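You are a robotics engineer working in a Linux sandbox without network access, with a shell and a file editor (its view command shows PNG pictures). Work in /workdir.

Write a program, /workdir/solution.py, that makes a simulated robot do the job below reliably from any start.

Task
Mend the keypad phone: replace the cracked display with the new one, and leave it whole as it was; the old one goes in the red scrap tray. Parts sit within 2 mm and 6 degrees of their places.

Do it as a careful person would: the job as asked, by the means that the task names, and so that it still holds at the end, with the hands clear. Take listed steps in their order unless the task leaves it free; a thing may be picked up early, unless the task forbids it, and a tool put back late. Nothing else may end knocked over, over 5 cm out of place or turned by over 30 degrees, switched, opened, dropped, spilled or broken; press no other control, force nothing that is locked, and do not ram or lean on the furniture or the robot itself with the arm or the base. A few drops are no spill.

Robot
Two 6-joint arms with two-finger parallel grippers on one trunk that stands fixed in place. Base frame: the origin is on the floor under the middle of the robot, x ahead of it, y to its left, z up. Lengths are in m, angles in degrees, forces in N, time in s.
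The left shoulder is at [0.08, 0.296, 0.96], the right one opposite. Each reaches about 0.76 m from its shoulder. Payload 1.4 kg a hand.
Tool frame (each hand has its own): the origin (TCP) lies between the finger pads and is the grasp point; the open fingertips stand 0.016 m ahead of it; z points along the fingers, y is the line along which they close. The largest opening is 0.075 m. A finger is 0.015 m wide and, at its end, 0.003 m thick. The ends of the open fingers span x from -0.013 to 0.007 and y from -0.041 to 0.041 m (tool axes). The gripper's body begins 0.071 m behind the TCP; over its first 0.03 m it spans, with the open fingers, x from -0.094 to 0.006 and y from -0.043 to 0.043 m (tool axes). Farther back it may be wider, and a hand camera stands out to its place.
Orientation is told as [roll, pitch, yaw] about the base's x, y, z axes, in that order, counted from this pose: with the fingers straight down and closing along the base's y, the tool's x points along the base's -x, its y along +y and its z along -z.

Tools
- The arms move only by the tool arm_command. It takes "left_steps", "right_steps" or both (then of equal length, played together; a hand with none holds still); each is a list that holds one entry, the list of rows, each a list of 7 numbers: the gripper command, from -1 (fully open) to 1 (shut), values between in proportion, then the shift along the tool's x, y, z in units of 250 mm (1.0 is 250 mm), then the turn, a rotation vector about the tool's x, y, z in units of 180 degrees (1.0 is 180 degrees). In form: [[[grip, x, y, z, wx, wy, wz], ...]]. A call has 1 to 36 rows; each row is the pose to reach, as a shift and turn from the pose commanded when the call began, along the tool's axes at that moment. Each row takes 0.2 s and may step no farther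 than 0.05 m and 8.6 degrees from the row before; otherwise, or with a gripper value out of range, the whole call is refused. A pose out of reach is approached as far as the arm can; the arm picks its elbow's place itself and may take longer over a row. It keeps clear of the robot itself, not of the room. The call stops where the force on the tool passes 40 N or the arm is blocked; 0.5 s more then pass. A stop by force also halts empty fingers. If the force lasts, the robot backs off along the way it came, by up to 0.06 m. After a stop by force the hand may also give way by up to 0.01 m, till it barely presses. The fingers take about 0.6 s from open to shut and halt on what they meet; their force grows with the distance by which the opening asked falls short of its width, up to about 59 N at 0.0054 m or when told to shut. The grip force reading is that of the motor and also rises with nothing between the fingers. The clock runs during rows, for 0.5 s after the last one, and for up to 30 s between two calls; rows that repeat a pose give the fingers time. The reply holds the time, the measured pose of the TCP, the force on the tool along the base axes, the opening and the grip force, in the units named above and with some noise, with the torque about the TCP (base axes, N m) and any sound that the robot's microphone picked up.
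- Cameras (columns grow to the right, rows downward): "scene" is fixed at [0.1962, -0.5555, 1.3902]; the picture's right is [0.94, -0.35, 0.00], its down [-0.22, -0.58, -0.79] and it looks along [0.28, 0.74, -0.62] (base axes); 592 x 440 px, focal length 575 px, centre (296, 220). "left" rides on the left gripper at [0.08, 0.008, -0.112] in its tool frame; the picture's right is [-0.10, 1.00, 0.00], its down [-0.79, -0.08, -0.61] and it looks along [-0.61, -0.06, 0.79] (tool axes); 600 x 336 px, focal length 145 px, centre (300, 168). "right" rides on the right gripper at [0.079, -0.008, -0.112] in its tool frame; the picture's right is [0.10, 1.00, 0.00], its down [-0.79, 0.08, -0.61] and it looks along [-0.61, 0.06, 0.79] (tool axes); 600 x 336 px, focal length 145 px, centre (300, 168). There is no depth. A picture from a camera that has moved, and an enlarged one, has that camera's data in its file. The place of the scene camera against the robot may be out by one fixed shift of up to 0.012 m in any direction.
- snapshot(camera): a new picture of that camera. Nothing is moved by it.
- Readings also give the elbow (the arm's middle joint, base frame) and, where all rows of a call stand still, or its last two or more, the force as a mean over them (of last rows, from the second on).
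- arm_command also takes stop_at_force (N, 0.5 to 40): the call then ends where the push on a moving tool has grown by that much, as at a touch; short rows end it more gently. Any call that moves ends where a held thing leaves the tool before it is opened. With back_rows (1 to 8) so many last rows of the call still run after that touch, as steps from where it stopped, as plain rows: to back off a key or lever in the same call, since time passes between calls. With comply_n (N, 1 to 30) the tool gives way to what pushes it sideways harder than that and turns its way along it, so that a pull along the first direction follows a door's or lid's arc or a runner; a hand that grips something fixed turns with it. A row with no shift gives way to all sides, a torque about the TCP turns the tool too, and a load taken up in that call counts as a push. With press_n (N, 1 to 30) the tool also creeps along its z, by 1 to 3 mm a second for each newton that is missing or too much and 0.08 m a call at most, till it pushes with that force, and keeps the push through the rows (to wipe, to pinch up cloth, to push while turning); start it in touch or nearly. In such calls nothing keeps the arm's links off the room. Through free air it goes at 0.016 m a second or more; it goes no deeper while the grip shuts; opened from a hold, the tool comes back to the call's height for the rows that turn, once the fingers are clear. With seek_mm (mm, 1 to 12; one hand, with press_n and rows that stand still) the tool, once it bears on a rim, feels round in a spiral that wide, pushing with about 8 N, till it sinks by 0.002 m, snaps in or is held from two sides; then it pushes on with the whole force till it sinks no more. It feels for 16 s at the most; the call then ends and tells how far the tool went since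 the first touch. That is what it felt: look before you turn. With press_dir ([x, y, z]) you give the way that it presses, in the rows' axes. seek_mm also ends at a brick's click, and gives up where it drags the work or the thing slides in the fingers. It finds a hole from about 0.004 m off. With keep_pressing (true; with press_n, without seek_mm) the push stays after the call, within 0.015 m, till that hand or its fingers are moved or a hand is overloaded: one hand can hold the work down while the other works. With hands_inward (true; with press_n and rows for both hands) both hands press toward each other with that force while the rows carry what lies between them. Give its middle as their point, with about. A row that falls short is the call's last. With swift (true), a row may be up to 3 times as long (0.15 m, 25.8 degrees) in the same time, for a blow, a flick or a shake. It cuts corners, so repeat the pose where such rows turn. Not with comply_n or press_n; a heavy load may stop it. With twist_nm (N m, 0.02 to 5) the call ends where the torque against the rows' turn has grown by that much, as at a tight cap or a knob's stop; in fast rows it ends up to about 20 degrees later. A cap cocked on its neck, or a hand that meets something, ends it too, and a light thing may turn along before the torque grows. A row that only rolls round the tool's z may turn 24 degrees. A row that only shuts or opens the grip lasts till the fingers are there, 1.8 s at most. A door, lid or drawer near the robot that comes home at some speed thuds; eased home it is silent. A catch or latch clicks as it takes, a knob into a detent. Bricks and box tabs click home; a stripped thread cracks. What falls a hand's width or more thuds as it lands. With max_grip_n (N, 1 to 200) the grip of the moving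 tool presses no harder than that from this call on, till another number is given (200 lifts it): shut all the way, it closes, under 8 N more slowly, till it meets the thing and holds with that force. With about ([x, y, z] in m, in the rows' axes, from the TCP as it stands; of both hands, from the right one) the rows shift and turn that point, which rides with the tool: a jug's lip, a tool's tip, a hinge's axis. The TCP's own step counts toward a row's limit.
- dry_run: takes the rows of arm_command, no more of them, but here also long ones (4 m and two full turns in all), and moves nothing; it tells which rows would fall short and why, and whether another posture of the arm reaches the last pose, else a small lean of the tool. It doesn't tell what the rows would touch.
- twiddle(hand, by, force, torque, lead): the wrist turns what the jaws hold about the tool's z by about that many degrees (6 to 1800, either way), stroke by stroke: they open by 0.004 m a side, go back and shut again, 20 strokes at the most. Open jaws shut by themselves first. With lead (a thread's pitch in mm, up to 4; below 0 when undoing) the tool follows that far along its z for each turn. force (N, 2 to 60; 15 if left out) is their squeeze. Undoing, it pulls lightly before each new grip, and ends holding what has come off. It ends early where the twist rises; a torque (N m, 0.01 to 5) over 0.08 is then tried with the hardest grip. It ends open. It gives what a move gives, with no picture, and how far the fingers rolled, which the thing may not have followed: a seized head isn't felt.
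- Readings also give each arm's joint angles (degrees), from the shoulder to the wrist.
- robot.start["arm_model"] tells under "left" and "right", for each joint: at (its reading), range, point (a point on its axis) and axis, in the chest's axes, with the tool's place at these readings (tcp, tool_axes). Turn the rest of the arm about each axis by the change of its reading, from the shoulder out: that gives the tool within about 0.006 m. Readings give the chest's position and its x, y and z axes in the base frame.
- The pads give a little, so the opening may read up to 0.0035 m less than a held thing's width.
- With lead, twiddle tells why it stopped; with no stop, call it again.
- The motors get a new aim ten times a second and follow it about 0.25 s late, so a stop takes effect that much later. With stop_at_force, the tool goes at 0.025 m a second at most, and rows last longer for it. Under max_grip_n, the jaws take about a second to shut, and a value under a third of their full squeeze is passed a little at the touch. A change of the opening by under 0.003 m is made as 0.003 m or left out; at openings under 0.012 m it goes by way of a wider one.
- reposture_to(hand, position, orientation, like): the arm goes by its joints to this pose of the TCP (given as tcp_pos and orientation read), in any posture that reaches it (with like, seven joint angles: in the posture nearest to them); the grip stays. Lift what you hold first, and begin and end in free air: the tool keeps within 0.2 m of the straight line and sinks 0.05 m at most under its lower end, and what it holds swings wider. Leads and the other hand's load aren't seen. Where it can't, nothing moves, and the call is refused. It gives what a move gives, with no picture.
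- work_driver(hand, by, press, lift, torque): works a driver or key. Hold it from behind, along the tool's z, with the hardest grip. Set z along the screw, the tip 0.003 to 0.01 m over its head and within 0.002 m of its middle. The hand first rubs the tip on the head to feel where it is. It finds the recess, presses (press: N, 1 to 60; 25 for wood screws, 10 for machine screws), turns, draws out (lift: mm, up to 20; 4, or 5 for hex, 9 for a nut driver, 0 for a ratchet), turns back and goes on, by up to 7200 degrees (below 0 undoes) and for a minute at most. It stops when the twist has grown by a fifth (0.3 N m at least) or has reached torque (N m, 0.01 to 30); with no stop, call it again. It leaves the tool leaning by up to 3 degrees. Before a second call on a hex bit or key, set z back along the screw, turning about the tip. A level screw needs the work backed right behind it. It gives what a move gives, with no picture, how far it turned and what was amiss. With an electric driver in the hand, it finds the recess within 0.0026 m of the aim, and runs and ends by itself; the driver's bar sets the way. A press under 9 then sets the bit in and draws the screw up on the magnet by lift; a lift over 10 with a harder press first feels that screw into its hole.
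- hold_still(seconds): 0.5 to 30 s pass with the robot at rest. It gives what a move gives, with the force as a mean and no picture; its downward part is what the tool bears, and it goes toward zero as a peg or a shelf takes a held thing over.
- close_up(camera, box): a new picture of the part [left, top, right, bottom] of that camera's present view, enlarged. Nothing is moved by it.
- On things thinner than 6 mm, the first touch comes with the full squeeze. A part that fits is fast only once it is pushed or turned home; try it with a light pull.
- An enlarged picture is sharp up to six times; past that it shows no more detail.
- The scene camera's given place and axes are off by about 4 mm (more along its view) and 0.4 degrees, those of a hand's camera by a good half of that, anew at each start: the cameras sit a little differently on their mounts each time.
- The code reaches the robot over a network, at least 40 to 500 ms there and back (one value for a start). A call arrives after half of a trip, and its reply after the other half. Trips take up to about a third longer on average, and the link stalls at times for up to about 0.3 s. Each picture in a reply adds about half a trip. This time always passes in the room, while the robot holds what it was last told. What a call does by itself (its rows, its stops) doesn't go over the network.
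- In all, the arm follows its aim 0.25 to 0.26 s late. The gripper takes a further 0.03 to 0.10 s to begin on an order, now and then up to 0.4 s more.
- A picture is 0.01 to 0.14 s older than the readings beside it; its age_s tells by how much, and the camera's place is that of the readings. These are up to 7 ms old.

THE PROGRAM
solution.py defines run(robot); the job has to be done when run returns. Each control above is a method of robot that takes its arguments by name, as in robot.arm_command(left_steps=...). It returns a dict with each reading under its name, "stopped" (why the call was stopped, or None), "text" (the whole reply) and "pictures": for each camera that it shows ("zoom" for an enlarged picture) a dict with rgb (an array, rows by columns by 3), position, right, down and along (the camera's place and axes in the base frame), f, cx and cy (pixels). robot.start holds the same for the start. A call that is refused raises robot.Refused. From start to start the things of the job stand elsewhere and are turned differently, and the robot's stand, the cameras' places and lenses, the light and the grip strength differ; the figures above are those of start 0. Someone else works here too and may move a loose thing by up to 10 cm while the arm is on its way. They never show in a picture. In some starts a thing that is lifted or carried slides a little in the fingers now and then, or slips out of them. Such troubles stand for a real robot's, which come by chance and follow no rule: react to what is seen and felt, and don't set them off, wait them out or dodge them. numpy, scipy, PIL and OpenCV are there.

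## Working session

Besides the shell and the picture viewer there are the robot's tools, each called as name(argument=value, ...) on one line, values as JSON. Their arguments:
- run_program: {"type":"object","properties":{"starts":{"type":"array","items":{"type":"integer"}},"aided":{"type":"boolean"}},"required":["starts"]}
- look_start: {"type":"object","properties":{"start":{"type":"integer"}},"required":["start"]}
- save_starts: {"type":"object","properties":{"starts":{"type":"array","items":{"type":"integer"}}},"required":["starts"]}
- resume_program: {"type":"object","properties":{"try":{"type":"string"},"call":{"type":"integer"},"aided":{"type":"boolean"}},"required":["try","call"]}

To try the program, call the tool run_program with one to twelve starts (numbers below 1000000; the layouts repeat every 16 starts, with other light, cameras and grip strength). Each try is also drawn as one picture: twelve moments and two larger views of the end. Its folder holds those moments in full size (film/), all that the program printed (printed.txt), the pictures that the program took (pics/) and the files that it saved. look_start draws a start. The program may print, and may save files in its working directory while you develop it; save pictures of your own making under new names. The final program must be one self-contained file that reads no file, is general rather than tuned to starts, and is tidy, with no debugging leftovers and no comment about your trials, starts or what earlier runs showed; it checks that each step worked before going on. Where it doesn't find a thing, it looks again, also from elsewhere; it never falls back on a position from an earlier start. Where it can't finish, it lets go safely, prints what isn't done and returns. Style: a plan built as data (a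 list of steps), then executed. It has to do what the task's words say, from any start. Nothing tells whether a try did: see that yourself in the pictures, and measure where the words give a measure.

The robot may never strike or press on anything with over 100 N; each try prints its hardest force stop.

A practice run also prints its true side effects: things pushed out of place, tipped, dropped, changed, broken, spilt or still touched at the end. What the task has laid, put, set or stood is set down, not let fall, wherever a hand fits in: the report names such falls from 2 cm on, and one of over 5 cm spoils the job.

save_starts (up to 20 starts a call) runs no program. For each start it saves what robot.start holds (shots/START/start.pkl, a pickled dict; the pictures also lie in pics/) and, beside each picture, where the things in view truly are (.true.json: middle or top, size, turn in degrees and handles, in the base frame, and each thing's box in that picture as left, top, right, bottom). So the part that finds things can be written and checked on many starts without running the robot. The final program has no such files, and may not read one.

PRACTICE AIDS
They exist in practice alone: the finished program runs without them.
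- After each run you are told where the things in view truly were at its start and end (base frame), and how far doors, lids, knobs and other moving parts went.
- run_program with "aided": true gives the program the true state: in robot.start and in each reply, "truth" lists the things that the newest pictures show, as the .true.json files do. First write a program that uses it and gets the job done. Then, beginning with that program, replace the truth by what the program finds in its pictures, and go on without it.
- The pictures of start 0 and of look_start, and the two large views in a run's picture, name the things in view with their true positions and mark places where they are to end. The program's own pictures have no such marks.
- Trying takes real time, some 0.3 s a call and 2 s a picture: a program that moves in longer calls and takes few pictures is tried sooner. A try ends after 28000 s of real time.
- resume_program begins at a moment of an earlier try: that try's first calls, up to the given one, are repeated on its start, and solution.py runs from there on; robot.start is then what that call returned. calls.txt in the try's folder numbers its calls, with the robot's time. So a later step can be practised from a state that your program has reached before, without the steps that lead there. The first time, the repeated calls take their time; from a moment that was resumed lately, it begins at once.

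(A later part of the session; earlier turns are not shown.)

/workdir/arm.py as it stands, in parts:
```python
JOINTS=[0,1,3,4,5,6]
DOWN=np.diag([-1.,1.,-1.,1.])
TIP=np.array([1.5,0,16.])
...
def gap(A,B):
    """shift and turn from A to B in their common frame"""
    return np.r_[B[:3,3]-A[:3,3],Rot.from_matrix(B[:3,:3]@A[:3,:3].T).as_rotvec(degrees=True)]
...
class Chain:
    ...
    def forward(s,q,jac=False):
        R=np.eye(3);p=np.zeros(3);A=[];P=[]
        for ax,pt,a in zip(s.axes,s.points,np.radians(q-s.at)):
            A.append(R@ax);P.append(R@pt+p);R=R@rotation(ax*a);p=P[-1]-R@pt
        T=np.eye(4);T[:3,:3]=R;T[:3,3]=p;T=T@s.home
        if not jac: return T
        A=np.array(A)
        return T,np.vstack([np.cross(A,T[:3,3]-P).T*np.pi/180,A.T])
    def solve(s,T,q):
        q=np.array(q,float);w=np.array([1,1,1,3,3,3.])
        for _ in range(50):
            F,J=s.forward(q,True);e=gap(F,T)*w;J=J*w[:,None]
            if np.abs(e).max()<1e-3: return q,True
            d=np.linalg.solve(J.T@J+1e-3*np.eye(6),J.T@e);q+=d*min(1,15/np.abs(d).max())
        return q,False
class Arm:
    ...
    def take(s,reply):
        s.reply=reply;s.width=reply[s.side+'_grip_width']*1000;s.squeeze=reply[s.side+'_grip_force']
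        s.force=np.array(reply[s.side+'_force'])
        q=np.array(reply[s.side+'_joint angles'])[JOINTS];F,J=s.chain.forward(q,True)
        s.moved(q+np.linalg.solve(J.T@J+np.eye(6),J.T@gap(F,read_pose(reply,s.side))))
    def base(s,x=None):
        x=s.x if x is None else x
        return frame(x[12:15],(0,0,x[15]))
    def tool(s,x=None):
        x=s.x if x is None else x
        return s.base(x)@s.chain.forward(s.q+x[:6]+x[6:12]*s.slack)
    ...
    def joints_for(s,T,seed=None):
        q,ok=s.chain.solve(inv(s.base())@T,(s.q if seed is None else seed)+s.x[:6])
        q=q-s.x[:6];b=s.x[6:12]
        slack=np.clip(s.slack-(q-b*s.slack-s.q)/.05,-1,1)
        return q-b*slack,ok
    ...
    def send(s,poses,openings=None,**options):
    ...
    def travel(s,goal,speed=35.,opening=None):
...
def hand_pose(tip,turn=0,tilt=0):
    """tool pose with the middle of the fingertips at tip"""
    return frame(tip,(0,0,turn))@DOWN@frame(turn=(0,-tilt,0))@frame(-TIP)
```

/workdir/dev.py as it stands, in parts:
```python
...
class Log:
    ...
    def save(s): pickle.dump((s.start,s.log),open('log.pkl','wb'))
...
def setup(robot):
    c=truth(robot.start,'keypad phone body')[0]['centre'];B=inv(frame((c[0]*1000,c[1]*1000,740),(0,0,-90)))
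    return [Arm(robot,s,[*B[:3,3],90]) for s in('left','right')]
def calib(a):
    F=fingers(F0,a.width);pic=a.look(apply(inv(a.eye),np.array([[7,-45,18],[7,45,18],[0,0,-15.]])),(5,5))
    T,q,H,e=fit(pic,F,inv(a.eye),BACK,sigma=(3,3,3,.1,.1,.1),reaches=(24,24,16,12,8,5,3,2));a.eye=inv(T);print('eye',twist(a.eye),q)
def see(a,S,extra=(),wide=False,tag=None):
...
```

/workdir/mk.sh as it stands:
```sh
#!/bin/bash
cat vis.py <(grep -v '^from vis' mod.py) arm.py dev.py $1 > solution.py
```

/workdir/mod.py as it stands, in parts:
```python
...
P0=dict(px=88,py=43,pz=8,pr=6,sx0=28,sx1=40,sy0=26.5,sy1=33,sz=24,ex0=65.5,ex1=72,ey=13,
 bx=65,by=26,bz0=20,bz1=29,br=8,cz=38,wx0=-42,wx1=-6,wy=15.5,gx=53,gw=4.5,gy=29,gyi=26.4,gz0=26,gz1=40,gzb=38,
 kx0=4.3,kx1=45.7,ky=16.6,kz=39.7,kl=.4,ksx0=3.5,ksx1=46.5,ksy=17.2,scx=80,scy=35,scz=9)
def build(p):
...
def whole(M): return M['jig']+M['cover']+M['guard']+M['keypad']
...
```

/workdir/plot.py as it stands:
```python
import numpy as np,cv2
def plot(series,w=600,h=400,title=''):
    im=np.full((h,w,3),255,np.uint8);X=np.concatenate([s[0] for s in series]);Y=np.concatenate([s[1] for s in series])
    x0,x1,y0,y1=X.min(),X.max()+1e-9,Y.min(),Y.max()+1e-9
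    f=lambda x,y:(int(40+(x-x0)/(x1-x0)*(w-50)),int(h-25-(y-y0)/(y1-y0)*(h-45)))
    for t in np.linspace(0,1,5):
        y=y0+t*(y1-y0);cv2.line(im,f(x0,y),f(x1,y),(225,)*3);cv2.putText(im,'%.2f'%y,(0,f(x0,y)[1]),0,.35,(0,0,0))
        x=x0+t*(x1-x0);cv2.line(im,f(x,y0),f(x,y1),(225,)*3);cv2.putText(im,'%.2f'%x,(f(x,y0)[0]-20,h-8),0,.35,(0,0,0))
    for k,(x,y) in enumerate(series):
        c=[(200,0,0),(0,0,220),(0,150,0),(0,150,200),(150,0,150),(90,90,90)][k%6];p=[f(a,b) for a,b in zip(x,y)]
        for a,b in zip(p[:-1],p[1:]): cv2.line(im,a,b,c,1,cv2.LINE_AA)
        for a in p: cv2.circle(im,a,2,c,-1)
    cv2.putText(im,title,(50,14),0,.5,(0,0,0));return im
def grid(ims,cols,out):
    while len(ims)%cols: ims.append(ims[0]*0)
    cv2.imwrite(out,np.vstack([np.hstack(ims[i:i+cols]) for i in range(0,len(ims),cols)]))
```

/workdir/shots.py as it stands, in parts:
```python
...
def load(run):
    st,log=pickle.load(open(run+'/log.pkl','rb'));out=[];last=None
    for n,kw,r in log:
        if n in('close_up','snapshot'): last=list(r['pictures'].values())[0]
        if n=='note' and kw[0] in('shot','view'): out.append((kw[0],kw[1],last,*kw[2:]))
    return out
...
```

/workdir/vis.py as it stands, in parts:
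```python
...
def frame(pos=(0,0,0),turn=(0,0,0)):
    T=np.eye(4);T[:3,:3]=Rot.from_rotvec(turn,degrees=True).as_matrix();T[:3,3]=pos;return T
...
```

View /workdir/m.png

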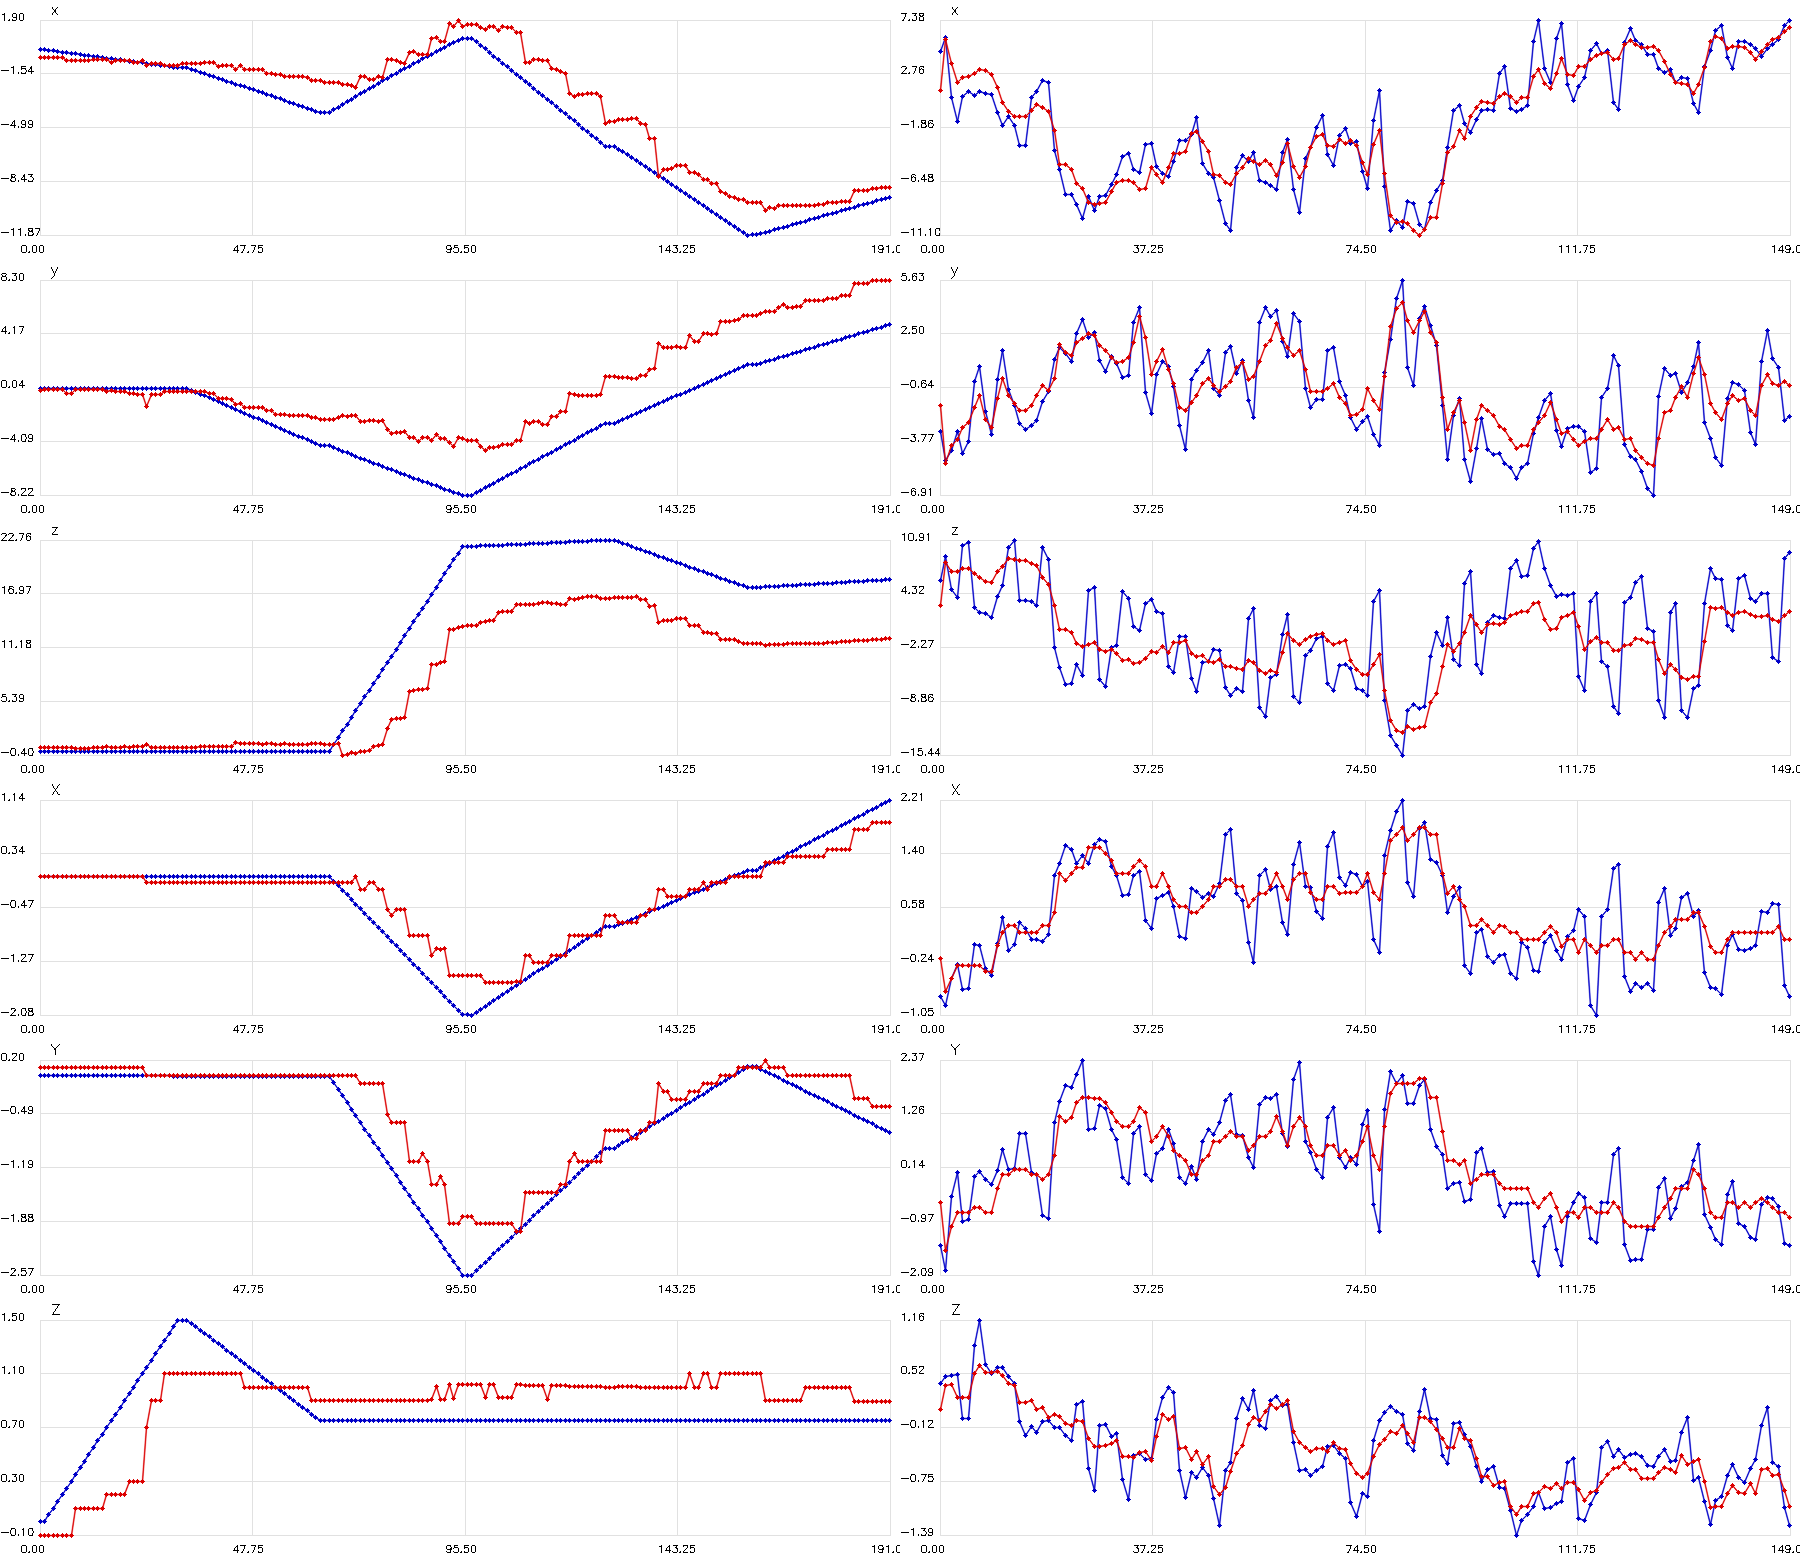

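```bash
cd /workdir && cat > e4.py <<'EOF'
def repost(a,q):
    T=a.chain.forward(q);like=np.zeros(7);like[JOINTS]=q
    r=a.robot.reposture_to(hand=a.side,position=[float(v) for v in T[:3,3]/1000],orientation=[float(v) for v in Rot.from_matrix((T@DOWN)[:3,:3]).as_euler('xyz',degrees=True)],like=[float(v) for v in like])
    a.take(r);a.cmd=T;a.qc=q.copy()
def run(robot):
    robot=Log(robot);L,R=setup(robot)
    R.travel(R.base()@frame((250,-350,960))@DOWN)
    L.travel(hand_pose((-20,-30,150),0,0))
    L.travel(hand_pose((0,0,90),0,0));F=L.chain.forward
    q0=L.q.copy();out=[];c=q0.copy();sg=np.array([1,-1,1,-1,1,-1])
    for mode in 'ABC':
      for f in np.r_[np.ones(25),-np.ones(35),np.ones(10)]:
        c+=f*.1*L.DEAD*sg
        if mode=='A': t=L.reply['clock'];repost(L,c);dt=L.reply['clock']-t
        if mode=='B': L.send([F(c+[0,0,0,0,0,2]),F(c),F(c)])
        if mode=='C': L.send([F(c+[0,0,0,0,0,.7]),F(c+[0,0,0,0,0,-.7]),F(c),F(c)])
        out.append(np.r_[L.qc-q0,L.q-q0,np.array(L.reply['left_joint angles'])[JOINTS]-q0])
      if mode=='A': print(dt,L.reply['text'])
    np.save('ramp.npy',out)
    robot.save()
EOF
./mk.sh e4.py
```

```text
(no output)
```

run_program(starts=[2], aided=true)

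```text
start 2: the program ran to its end; ended at 240 s after 213 calls; force stops 0; side effects: none; picture: runs/018_start2/film.png
truly, at the start (base frame, m): new display middle [0.278, 0.222, 0.755], turned -68.0 degrees; keypad middle [0.4, 0.06, 0.775], turned -90.0 degrees; keypad phone body middle [0.4, 0.085, 0.766], turned -90.0 degrees; blue front cover middle [0.4, 0.085, 0.774], turned -90.0 degrees; yellow guard middle [0.4, 0.138, 0.773], turned -90.0 degrees; yellow guard middle [0.4, 0.032, 0.773], turned -90.0 degrees; cracked display middle [0.4, 0.109, 0.771], turned -90.0 degrees; red scrap tray inside top [0.42, -0.215, 0.744], turned -90.0 degrees; display rest board middle [0.278, 0.222, 0.746], turned -72.0 degrees; red scrap tray middle [0.42, -0.215, 0.751], turned -90.0 degrees; phone repair leaflet middle [0.578, 0.081, 0.873], turned -87.0 degrees
truly, at the end (base frame, m): new display middle [0.278, 0.222, 0.755], turned -68.0 degrees; keypad middle [0.4, 0.06, 0.775], turned -90.0 degrees; keypad phone body middle [0.4, 0.085, 0.766], turned -90.0 degrees; blue front cover middle [0.4, 0.085, 0.774], turned -90.0 degrees; yellow guard middle [0.4, 0.138, 0.773], turned -90.0 degrees; yellow guard middle [0.4, 0.032, 0.773], turned -90.0 degrees; cracked display middle [0.4, 0.109, 0.771], turned -90.0 degrees; red scrap tray inside top [0.42, -0.215, 0.744], turned -90.0 degrees; phone repair leaflet middle [0.578, 0.081, 0.873], turned -87.0 degrees; display rest board middle [0.278, 0.222, 0.746], turned -72.0 degrees; aluminium plunger middle [0.296, -0.541, 0.781], turned -90.0 degrees; aluminium plunger middle [0.352, -0.541, 0.781], turned -90.0 degrees; green cartridge middle [0.408, -0.541, 0.789], turned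 -90.0 degrees; aluminium plunger middle [0.296, -0.593, 0.781], turned -90.0 degrees; red scrap tray middle [0.42, -0.215, 0.751], turned -90.0 degrees; aluminium plunger middle [0.352, -0.593, 0.781], turned -90.0 degrees
0.8000000000000043 clock: 61.6
left_tcp_pos: [0.3998, 0.0826, 0.8422]
left_orientation: [-0.1, 0.3, -89.8]
left_force: [2.6, -1.1, -1.0]
left_moment: [0.01, 0.03, 0.03]
left_grip_width: 0.0749
left_grip_force: 0.0
left_joint angles: [37.6, 40.3, 0.0, 81.8, 58.2, 90.2, -52.1]
left_elbow: [0.211, 0.184, 1.1608]
right_tcp_pos: [0.2494, -0.3533, 0.961]
right_orientation: [-0.6, -0.7, -0.1]
right_force: [1.9, 0.1, -0.7]
right_moment: [-0.02, -0.01, -0.03]
right_grip_width: 0.0749
right_grip_force: 0.1
right_joint angles: [-12.6, -7.7, 0.0, 116.0, 70.9, 90.5, -12.5]
right_elbow: [0.045, -0.2969, 1.222]
chest position: [-0.0, 0.0001, 0.9599]
chest axes: [[1.0, 0.0, 0.0], [0.0, 1.0, 0.0], [0.0, 0.0, 1.0]]
```

```bash
cd /workdir && python3 -c "
from plot import *
d=np.load('runs/018_start2/ramp.npy');t=np.arange(len(d))
grid([plot([(t,d[:,j]),(t,d[:,6+j])],1800,270,'J%d'%(j+1)) for j in range(6)],1,'m.png')"
```

```text
(no output)
```

View /workdir/m.png

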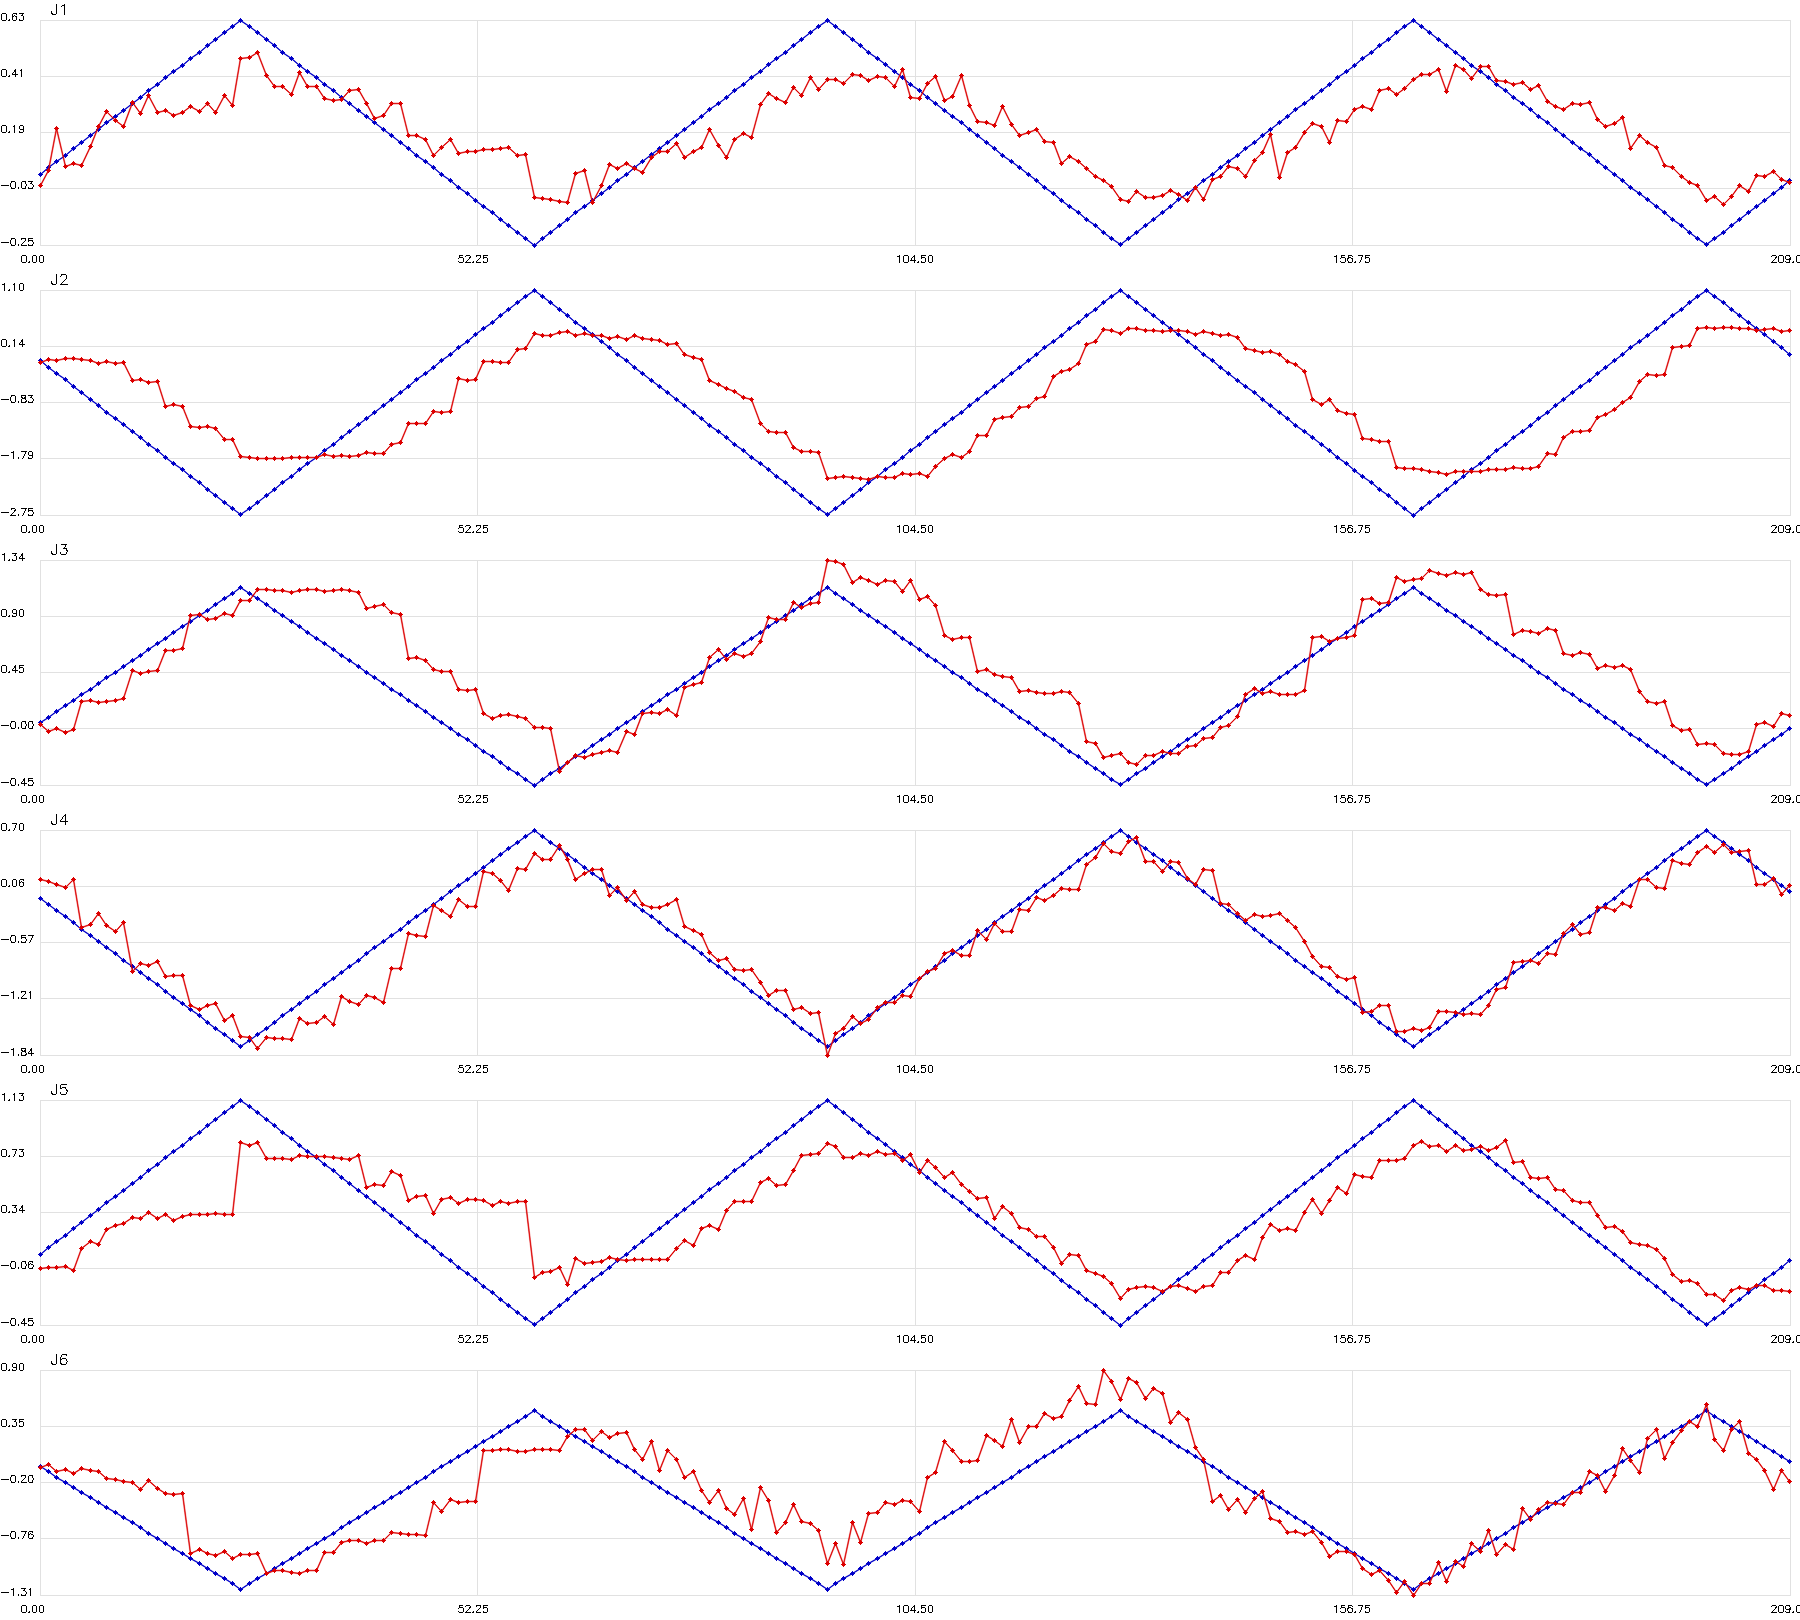

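```bash
cd /workdir
cat > e5.py <<'EOF'
def blip(T): return [T@frame(turn=(0,0,.8)),T@frame(turn=(0,0,-.8)),T,T]
def tipgap(a,G): return gap(a.tool()@frame(TIP),G@frame(TIP))
def tipjac(a):
    T,J=a.chain.forward(a.q+a.x[:6],True);B=a.base()[:3,:3];r=T[:3,:3]@TIP
    return np.vstack([B@(J[:3]+np.cross(J[3:].T,r).T*np.pi/180),B@J[3:]])
def nudge(a,dq,moving):
    way=np.sign(dq)*moving;side=(way>0).astype(int);j=np.arange(6);q0=a.q.copy()
    c=np.where(way!=0,q0+dq+a.edge[side,j],a.qc)
    n=int(np.ceil(np.abs(c-a.qc).max()/.5));F=a.chain.forward
    a.send([F(a.qc+(c-a.qc)*k/n) for k in range(1,n)]+blip(F(c)))
    a.edge[side,j]+=.4*np.abs(way)*(a.qc-a.q-a.edge[side,j])
def wrist(a,G):
    e=tipgap(a,G);J=tipjac(a);dq=np.zeros(6);dq[3:]=np.linalg.solve(J[[0,1,5],3:],e[[0,1,5]])
    nudge(a,dq,np.abs(dq)>[9,9,9,.02,.03,.08])
def run(robot):
    robot=Log(robot);L,R=setup(robot);W=whole(build(P0))
    D=np.array([.17,.85,.3,.1,.15,.15]);L.edge=np.array([-D,D])
    R.travel(R.base()@frame((250,-350,960))@DOWN)
    L.travel(hand_pose((-20,-60,150),0,10));calib(L)
    L.travel(hand_pose((0,0,100),0,10));print(*see(L,W,wide=True),L.x)
    rng=np.random.default_rng(1)
    for k in range(5):
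        x=rng.uniform(-53,53);tilt=10
        L.travel(hand_pose((x,0,70),0,tilt));see(L,W)
        G=hand_pose((x,0,52),0,tilt)
        dq=L.joints_for(G)[0]-L.q;nudge(L,dq,np.abs(dq)>.1);see(L,W);print('down',tipgap(L,G))
        for i in range(5):
            wrist(L,G);p=tipgap(L,G);see(L,W);print('  wrist pred',p,'seen',tipgap(L,G))
        for i in range(4):
            J=tipjac(L);e=tipgap(L,G);e[2]=-1.;dq=np.zeros(6);dq[[1,3,4,5]]=np.linalg.solve(J[np.ix_([0,1,2,5],[1,3,4,5])],e[[0,1,2,5]])
            nudge(L,dq,np.abs(dq)>[9,0,9,.02,.03,.08]);p=tipgap(L,G);see(L,W);print('  sink  pred',p,'seen',tipgap(L,G))
        L.travel(hand_pose((x,-30,100),0,tilt))
    print(L.edge,tipjac(L))
    robot.save()
EOF
./mk.sh e5.py
```

```text
(no output)
```

run_program(starts=[11], aided=true)

```text
start 11: the program ran to its end; ended at 122 s after 120 calls; force stops 0; side effects: none; picture: runs/019_start11/film.png
truly, at the start (base frame, m): new display middle [0.344, 0.187, 0.755], turned -89.0 degrees; keypad middle [0.45, 0.01, 0.775], turned -90.0 degrees; keypad phone body middle [0.45, 0.035, 0.766], turned -90.0 degrees; steel retainer middle [0.45, 0.055, 0.772], turned -90.0 degrees; blue front cover middle [0.45, 0.035, 0.774], turned -90.0 degrees; yellow guard middle [0.45, 0.088, 0.773], turned -90.0 degrees; yellow guard middle [0.45, -0.018, 0.773], turned -90.0 degrees; cracked display middle [0.45, 0.059, 0.771], turned -90.0 degrees; red scrap tray inside top [0.47, -0.265, 0.744], turned -90.0 degrees; display rest board middle [0.344, 0.187, 0.746], turned -93.0 degrees; red scrap tray middle [0.47, -0.265, 0.751], turned -90.0 degrees; phone repair leaflet middle [0.628, 0.09, 0.873], turned -84.0 degrees
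truly, at the end (base frame, m): new display middle [0.344, 0.187, 0.755], turned -89.0 degrees; keypad middle [0.45, 0.01, 0.775], turned -90.0 degrees; keypad phone body middle [0.45, 0.035, 0.766], turned -90.0 degrees; steel retainer middle [0.45, 0.055, 0.772], turned -90.0 degrees; blue front cover middle [0.45, 0.035, 0.774], turned -90.0 degrees; yellow guard middle [0.45, 0.088, 0.773], turned -90.0 degrees; yellow guard middle [0.45, -0.018, 0.773], turned -90.0 degrees; cracked display middle [0.45, 0.059, 0.771], turned -90.0 degrees; red scrap tray inside top [0.47, -0.265, 0.744], turned -90.0 degrees; display rest board middle [0.344, 0.187, 0.746], turned -93.0 degrees; phone repair leaflet middle [0.628, 0.09, 0.873], turned -84.0 degrees; aluminium plunger middle [0.346, -0.591, 0.781], turned -90.0 degrees; red scrap tray middle [0.47, -0.265, 0.751], turned -90.0 degrees; aluminium plunger middle [0.402, -0.591, 0.781], turned -90.0 degrees; aluminium plunger middle [0.346, -0.643, 0.781], turned -90.0 degrees; green cartridge middle [0.458, -0.591, 0.789], turned -90.0 degrees
[ 0.23 -0.07  0.71  0.19  0.2  -0.06]
  sink  pred [-0.67 -1.29  2.01 -0.03  0.38 -0.08] seen [-0.6  -1.28  2.12 -0.01  0.37 -0.07]
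  sink  pred [-0.26  0.53  3.73  0.36  0.36 -0.07] seen [-0.47  0.13  3.46  0.3   0.4  -0.06]
  sink  pred [ 0.06 -0.56  4.08  0.24  0.36 -0.14] seen [-0.01 -0.2   4.26  0.31  0.36 -0.11]
  sink  pred [ 0.   -0.25  6.18  0.22  0.45 -0.05] seen [ 0.06 -0.17  6.19  0.24  0.45 -0.04]
down [ 0.96  2.68  1.09  0.4  -0.22  0.06]
  wrist pred [-0.36  0.18  2.12 -0.07 -0.17 -0.04] seen [-0.45  0.04  2.47 -0.08 -0.18 -0.05]
  wrist pred [ 1.95  2.75  5.17  0.44 -0.67 -0.22] seen [ 2.11  2.91  5.23  0.47 -0.73 -0.21]
  wrist pred [-0.58 -1.11  6.36 -0.47 -0.19  0.04] seen [-0.32 -0.98  6.46 -0.45 -0.25  0.03]
  wrist pred [-0.58 -0.46  5.5  -0.16 -0.27  0.07] seen [-0.64 -0.49  5.38 -0.17 -0.28  0.09]
  wrist pred [ 1.37  1.52  7.19  0.21 -0.71 -0.18] seen [ 1.08  1.57  7.11  0.23 -0.65 -0.19]
  sink  pred [ 0.83  1.27  7.52  0.18 -0.6   0.15] seen [ 0.9   1.31  7.35  0.17 -0.62  0.12]
  sink  pred [ 0.15  0.74 10.4   0.11 -0.56  0.04] seen [ 0.2   0.25 10.2   0.04 -0.53  0.02]
  sink  pred [-0.03  0.14 11.42 -0.02 -0.55 -0.19] seen [-0.15 -0.1  11.38 -0.07 -0.53 -0.17]
  sink  pred [-0.4  -0.2  11.51 -0.07 -0.5  -0.07] seen [-0.2  -0.11 11.58 -0.05 -0.53 -0.09]
down [ 0.56  0.21 -0.25 -0.04  0.05  0.05]
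  wrist pred [ 0.25 -0.26  1.18 -0.1   0.09  0.05] seen [ 0.22 -0.28  1.1  -0.11  0.11  0.06]
  wrist pred [ 0.07  0.14  1.59  0.04  0.12 -0.05] seen [ 0.07  0.24  1.7   0.06  0.13 -0.03]
  wrist pred [-0.16  0.46  2.29  0.06  0.22  0.1 ] seen [0.06 0.68 2.47 0.11 0.2  0.1 ]
  wrist pred [-0.02  0.48  2.97 -0.    0.18 -0.06] seen [-0.14  0.1   2.88 -0.07  0.22 -0.06]
  wrist pred [ 0.21 -0.03  3.03 -0.07  0.14 -0.12] seen [ 0.   -0.09  2.94 -0.1   0.16 -0.1 ]
  sink  pred [-0.51 -0.65  3.47 -0.21  0.23  0.16] seen [-0.25 -0.7   3.35 -0.2   0.22  0.13]
  sink  pred [-0.44 -0.38  3.56 -0.13  0.29  0.13] seen [-0.38 -0.24  3.62 -0.11  0.27  0.13]
  sink  pred [ 0.44  0.54  5.93  0.15 -0.02  0.07] seen [ 0.34  0.58  5.96  0.15 -0.    0.08]
  sink  pred [ 0.58  1.32  7.6   0.35 -0.09  0.17] seen [ 0.66  1.07  7.53  0.33 -0.08  0.14]
[[-0.17 -0.82 -0.3  -0.22 -0.43 -0.09]
 [ 0.12  0.8   0.14 -0.1   0.25 -0.01]] [[ 6.23 -1.24 -3.34 -2.67 -2.64 -0.  ]
 [-4.3  -1.71 -4.61 -3.69  1.89 -0.79]
 [ 0.   -7.21 -4.32 -0.06  0.18 -0.01]
 [ 0.   -0.81 -0.81 -0.81  0.58 -0.19]
 [ 0.    0.59  0.59  0.59  0.8  -0.01]
 [-1.    0.    0.   -0.    0.12  0.98]]
```

```bash
cd /workdir && head -32 runs/019_start11/printed.txt
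```

```text
eye [  79.77    8.35 -107.45  -28.49  -31.31   91.66] 0.9527027027027027
0.9093333333333333 [-10.82   2.45  -3.12  -2.3    3.19  -0.57] [  -0.16    0.41    0.92    2.45    1.22   -0.4     0.15   -0.      0.     -0.      0.     -0.     34.03 -438.25 -736.67   89.57]
down [ 1.94 -0.5  -1.2  -0.15 -0.6  -0.31]
  wrist pred [ 1.18  0.12 -1.07 -0.01 -0.36 -0.1 ] seen [ 1.15 -0.1  -0.95 -0.03 -0.38  0.02]
  wrist pred [ 0.6   0.31 -0.94  0.07 -0.23  0.13] seen [ 0.56  0.27 -0.91  0.08 -0.22  0.12]
  wrist pred [-0.23  0.64 -0.97  0.2  -0.03 -0.  ] seen [-0.07  0.69 -0.88  0.22 -0.04 -0.03]
  wrist pred [-0.41 -0.4  -0.95 -0.04 -0.02 -0.23] seen [-0.72  0.09 -0.91  0.07  0.05 -0.24]
  wrist pred [-0.2   0.5  -1.06  0.14 -0.06 -0.23] seen [-0.23  0.4  -1.05  0.12 -0.06 -0.22]
  sink  pred [-0.56  0.18  0.55  0.01 -0.02  0.15] seen [-0.56 -0.22  0.47 -0.05  0.    0.18]
  sink  pred [-0.13  0.56  2.56  0.19 -0.17 -0.1 ] seen [-0.02  0.69  2.88  0.23 -0.2  -0.11]
  sink  pred [-0.37  0.13  4.57  0.26 -0.25  0.18] seen [-0.14  0.08  4.58  0.27 -0.27  0.15]
  sink  pred [ 0.21  0.15  6.73  0.36 -0.43 -0.06] seen [ 0.13  0.07  6.58  0.34 -0.42 -0.05]
down [ 0.16  0.87 -2.05  0.14 -0.   -0.03]
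  wrist pred [ 1.5   2.37  1.21  0.4  -0.35 -0.05] seen [ 1.42  2.46  1.45  0.42 -0.37 -0.04]
  wrist pred [ 0.62  0.51  1.28 -0.03 -0.24  0.09] seen [ 0.69  0.84  1.46  0.03 -0.28  0.09]
  wrist pred [-1.48 -1.64  1.61 -0.33  0.02  0.07] seen [-1.44 -1.61  1.6  -0.33  0.    0.08]
  wrist pred [ 2.18  2.84  4.8   0.54 -0.68  0.01] seen [ 2.12  2.81  5.01  0.53 -0.68  0.01]
  wrist pred [-0.84  0.3   5.49 -0.21 -0.24 -0.09] seen [-0.9   0.33  5.56 -0.21 -0.25 -0.1 ]
  sink  pred [-0.87 -0.26  6.48 -0.35 -0.28  0.01] seen [-1.04 -0.16  6.39 -0.35 -0.27  0.02]
  sink  pred [ 0.41  0.58  7.49 -0.26 -0.59  0.08] seen [ 0.33  0.41  7.47 -0.29 -0.6   0.09]
  sink  pred [-2.35 -2.47  7.48 -0.81 -0.13  0.1 ] seen [-2.13 -2.68  7.02 -0.83 -0.13  0.06]
  sink  pred [ 0.25  0.39  8.29 -0.05 -0.72  0.2 ] seen [ 0.52  0.5   8.55 -0.02 -0.78  0.17]
down [ 0.39  0.1  -1.61  0.09 -0.12  0.09]
  wrist pred [ 1.21  1.35  0.12  0.37 -0.14  0.02] seen [ 1.27  1.11  0.09  0.35 -0.12 -0.  ]
  wrist pred [ 1.06  0.92  0.14  0.31 -0.06 -0.21] seen [ 1.09  0.98  0.23  0.33 -0.07 -0.2 ]
  wrist pred [ 0.81  1.    0.32  0.36  0.   -0.12] seen [ 0.85  0.95  0.36  0.36  0.01 -0.11]
  wrist pred [ 0.7  -0.11  0.81  0.19  0.1   0.07] seen [0.5  0.11 0.65 0.21 0.11 0.09]
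  wrist pred [ 0.16 -0.02  0.77  0.2   0.21 -0.05] seen [ 0.23 -0.07  0.71  0.19  0.2  -0.06]
  sink  pred [-0.67 -1.29  2.01 -0.03  0.38 -0.08] seen [-0.6  -1.28  2.12 -0.01  0.37 -0.07]
  sink  pred [-0.26  0.53  3.73  0.36  0.36 -0.07] seen [-0.47  0.13  3.46  0.3   0.4  -0.06]
  sink  pred [ 0.06 -0.56  4.08  0.24  0.36 -0.14] seen [-0.01 -0.2   4.26  0.31  0.36 -0.11]
  sink  pred [ 0.   -0.25  6.18  0.22  0.45 -0.05] seen [ 0.06 -0.17  6.19  0.24  0.45 -0.04]
```

```bash
cd /workdir && cat > e5.py <<'EOF'
def tipgap(a,G): return gap(a.tool()@frame(TIP),G@frame(TIP))
def tipjac(a):
    T,J=a.chain.forward(a.q+a.x[:6],True);B=a.base()[:3,:3];r=T[:3,:3]@TIP
    return np.vstack([B@(J[:3]+np.cross(J[3:].T,r).T*np.pi/180),B@J[3:]])
def run(robot):
    robot=Log(robot);L,R=setup(robot);W=whole(build(P0))
    D=np.array([.17,.85,.3,.1,.15,.15]);L.edge=np.array([-D,D])
    R.travel(R.base()@frame((250,-350,960))@DOWN)
    L.travel(hand_pose((-20,-60,150),0,10))
    L.travel(hand_pose((0,0,90),0,10));F=L.chain.forward
    rng=np.random.default_rng(1);q0=L.q.copy()+[0,0,-.2,0,0,0];out=[]
    z=lambda T,a:T@frame(turn=(0,0,a))
    modes=dict(none=lambda c:[F(c)]*3,tcp=lambda c:[z(F(c),.8),z(F(c),-.8),F(c),F(c)],j6=lambda c:[F(c+[0,0,0,0,0,.8]),F(c-[0,0,0,0,0,.8]),F(c),F(c)],
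       j6x3=lambda c:[F(c+[0,0,0,0,0,.7]),F(c-[0,0,0,0,0,.7])]*3+[F(c),F(c)],j6big=lambda c:[F(c+[0,0,0,0,0,1.5]),F(c-[0,0,0,0,0,1.5]),F(c),F(c)],
       j6slow=lambda c:[F(c+[0,0,0,0,0,1.5]),F(c-[0,0,0,0,0,1.5])]+[F(c)]*10)
    for name,f in modes.items():
        D=[];Q=[]
        for k in range(30):
            d=np.r_[0,0,0,rng.uniform(-.5,.5,3)];L.send(f(q0+d));D.append(d);Q.append(L.q-q0);out.append(np.r_[d,L.q-q0,L.q-q0])
        D=np.array(D);Q=np.array(Q);A=np.c_[D[1:,3:],Q[:-1,3:],np.ones(29)];c=np.linalg.lstsq(A,Q[1:],rcond=None)[0]
        print(name,'sd',np.std(A@c-Q[1:],0),'mean',c[-1]);print(c[:3])
    np.save('ramp.npy',out)
    robot.save()
EOF
./mk.sh e5.py
```

```text
(no output)
```

run_program(starts=[11], aided=true)

```text
start 11: the program ran to its end; ended at 332 s after 183 calls; force stops 0; side effects: none; picture: runs/020_start11/film.png
truly, at the start (base frame, m): new display middle [0.344, 0.187, 0.755], turned -89.0 degrees; keypad middle [0.45, 0.01, 0.775], turned -90.0 degrees; keypad phone body middle [0.45, 0.035, 0.766], turned -90.0 degrees; steel retainer middle [0.45, 0.055, 0.772], turned -90.0 degrees; blue front cover middle [0.45, 0.035, 0.774], turned -90.0 degrees; yellow guard middle [0.45, 0.088, 0.773], turned -90.0 degrees; yellow guard middle [0.45, -0.018, 0.773], turned -90.0 degrees; cracked display middle [0.45, 0.059, 0.771], turned -90.0 degrees; red scrap tray inside top [0.47, -0.265, 0.744], turned -90.0 degrees; display rest board middle [0.344, 0.187, 0.746], turned -93.0 degrees; red scrap tray middle [0.47, -0.265, 0.751], turned -90.0 degrees; phone repair leaflet middle [0.628, 0.09, 0.873], turned -84.0 degrees
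truly, at the end (base frame, m): new display middle [0.344, 0.187, 0.755], turned -89.0 degrees; keypad middle [0.45, 0.01, 0.775], turned -90.0 degrees; keypad phone body middle [0.45, 0.035, 0.766], turned -90.0 degrees; steel retainer middle [0.45, 0.055, 0.772], turned -90.0 degrees; blue front cover middle [0.45, 0.035, 0.774], turned -90.0 degrees; yellow guard middle [0.45, 0.088, 0.773], turned -90.0 degrees; yellow guard middle [0.45, -0.018, 0.773], turned -90.0 degrees; cracked display middle [0.45, 0.059, 0.771], turned -90.0 degrees; red scrap tray inside top [0.47, -0.265, 0.744], turned -90.0 degrees; phone repair leaflet middle [0.628, 0.09, 0.873], turned -84.0 degrees; display rest board middle [0.344, 0.187, 0.746], turned -93.0 degrees; aluminium plunger middle [0.346, -0.591, 0.781], turned -90.0 degrees; red scrap tray middle [0.47, -0.265, 0.751], turned -90.0 degrees; aluminium plunger middle [0.402, -0.591, 0.781], turned -90.0 degrees; aluminium plunger middle [0.346, -0.643, 0.781], turned -90.0 degrees; green cartridge middle [0.458, -0.591, 0.789], turned -90.0 degrees
none sd [0.05 0.02 0.27 0.19 0.07 0.06] mean [ 0.07 -0.02 -0.22 -0.01  0.05  0.04]
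[[-0.03  0.01 -0.09  0.53 -0.01  0.  ]
 [ 0.05  0.02  0.16 -0.18  0.27  0.12]
 [ 0.    0.03 -0.02 -0.02  0.    0.33]]
tcp sd [0.04 0.02 0.2  0.13 0.04 0.09] mean [ 0.06 -0.01  0.05  0.06  0.02  0.15]
[[ 0.05 -0.02 -0.03  0.66 -0.01  0.11]
 [ 0.04  0.   -0.35  0.22  0.27  0.2 ]
 [-0.03  0.01  0.33 -0.09 -0.06  0.98]]
j6 sd [0.03 0.02 0.18 0.18 0.04 0.09] mean [ 0.02 -0.03  0.02 -0.07  0.06 -0.12]
[[-0.02 -0.01 -0.26  0.75 -0.02 -0.02]
 [ 0.02  0.01 -0.02  0.12  0.24  0.07]
 [ 0.    0.02 -0.15 -0.01  0.06  0.93]]
j6x3 sd [0.04 0.02 0.2  0.15 0.05 0.11] mean [ 0.01 -0.01 -0.13  0.09  0.04 -0.12]
[[ 0.01  0.01 -0.02  0.69 -0.01  0.01]
 [-0.03  0.   -0.1   0.12  0.29 -0.06]
 [ 0.07 -0.02 -0.06  0.03  0.05  1.1 ]]
j6big sd [0.04 0.02 0.18 0.17 0.04 0.08] mean [-0.01 -0.02 -0.14  0.05  0.13 -0.31]
[[-0.06 -0.01  0.02  0.61 -0.06 -0.08]
 [-0.01  0.05  0.18 -0.09  0.2  -0.09]
 [-0.03  0.01  0.16 -0.15 -0.02  1.02]]
j6slow sd [0.04 0.02 0.14 0.12 0.05 0.09] mean [-0.02 -0.03  0.13  0.11  0.01 -0.4 ]
[[-0.01  0.    0.21  0.47 -0.15  0.06]
 [ 0.03 -0.01 -0.27  0.25  0.33  0.06]
 [ 0.01 -0.   -0.1   0.29 -0.01  1.01]]
```

```bash
cd /workdir && python3 -c "
from plot import *
d=np.load('runs/020_start11/ramp.npy');t=np.arange(len(d))
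grid([plot([(t,d[:,j]),(t,d[:,6+j])],1800,270,'J%d'%(j+1)) for j in range(6)],1,'m.png')"
```

```text
(no output)
```

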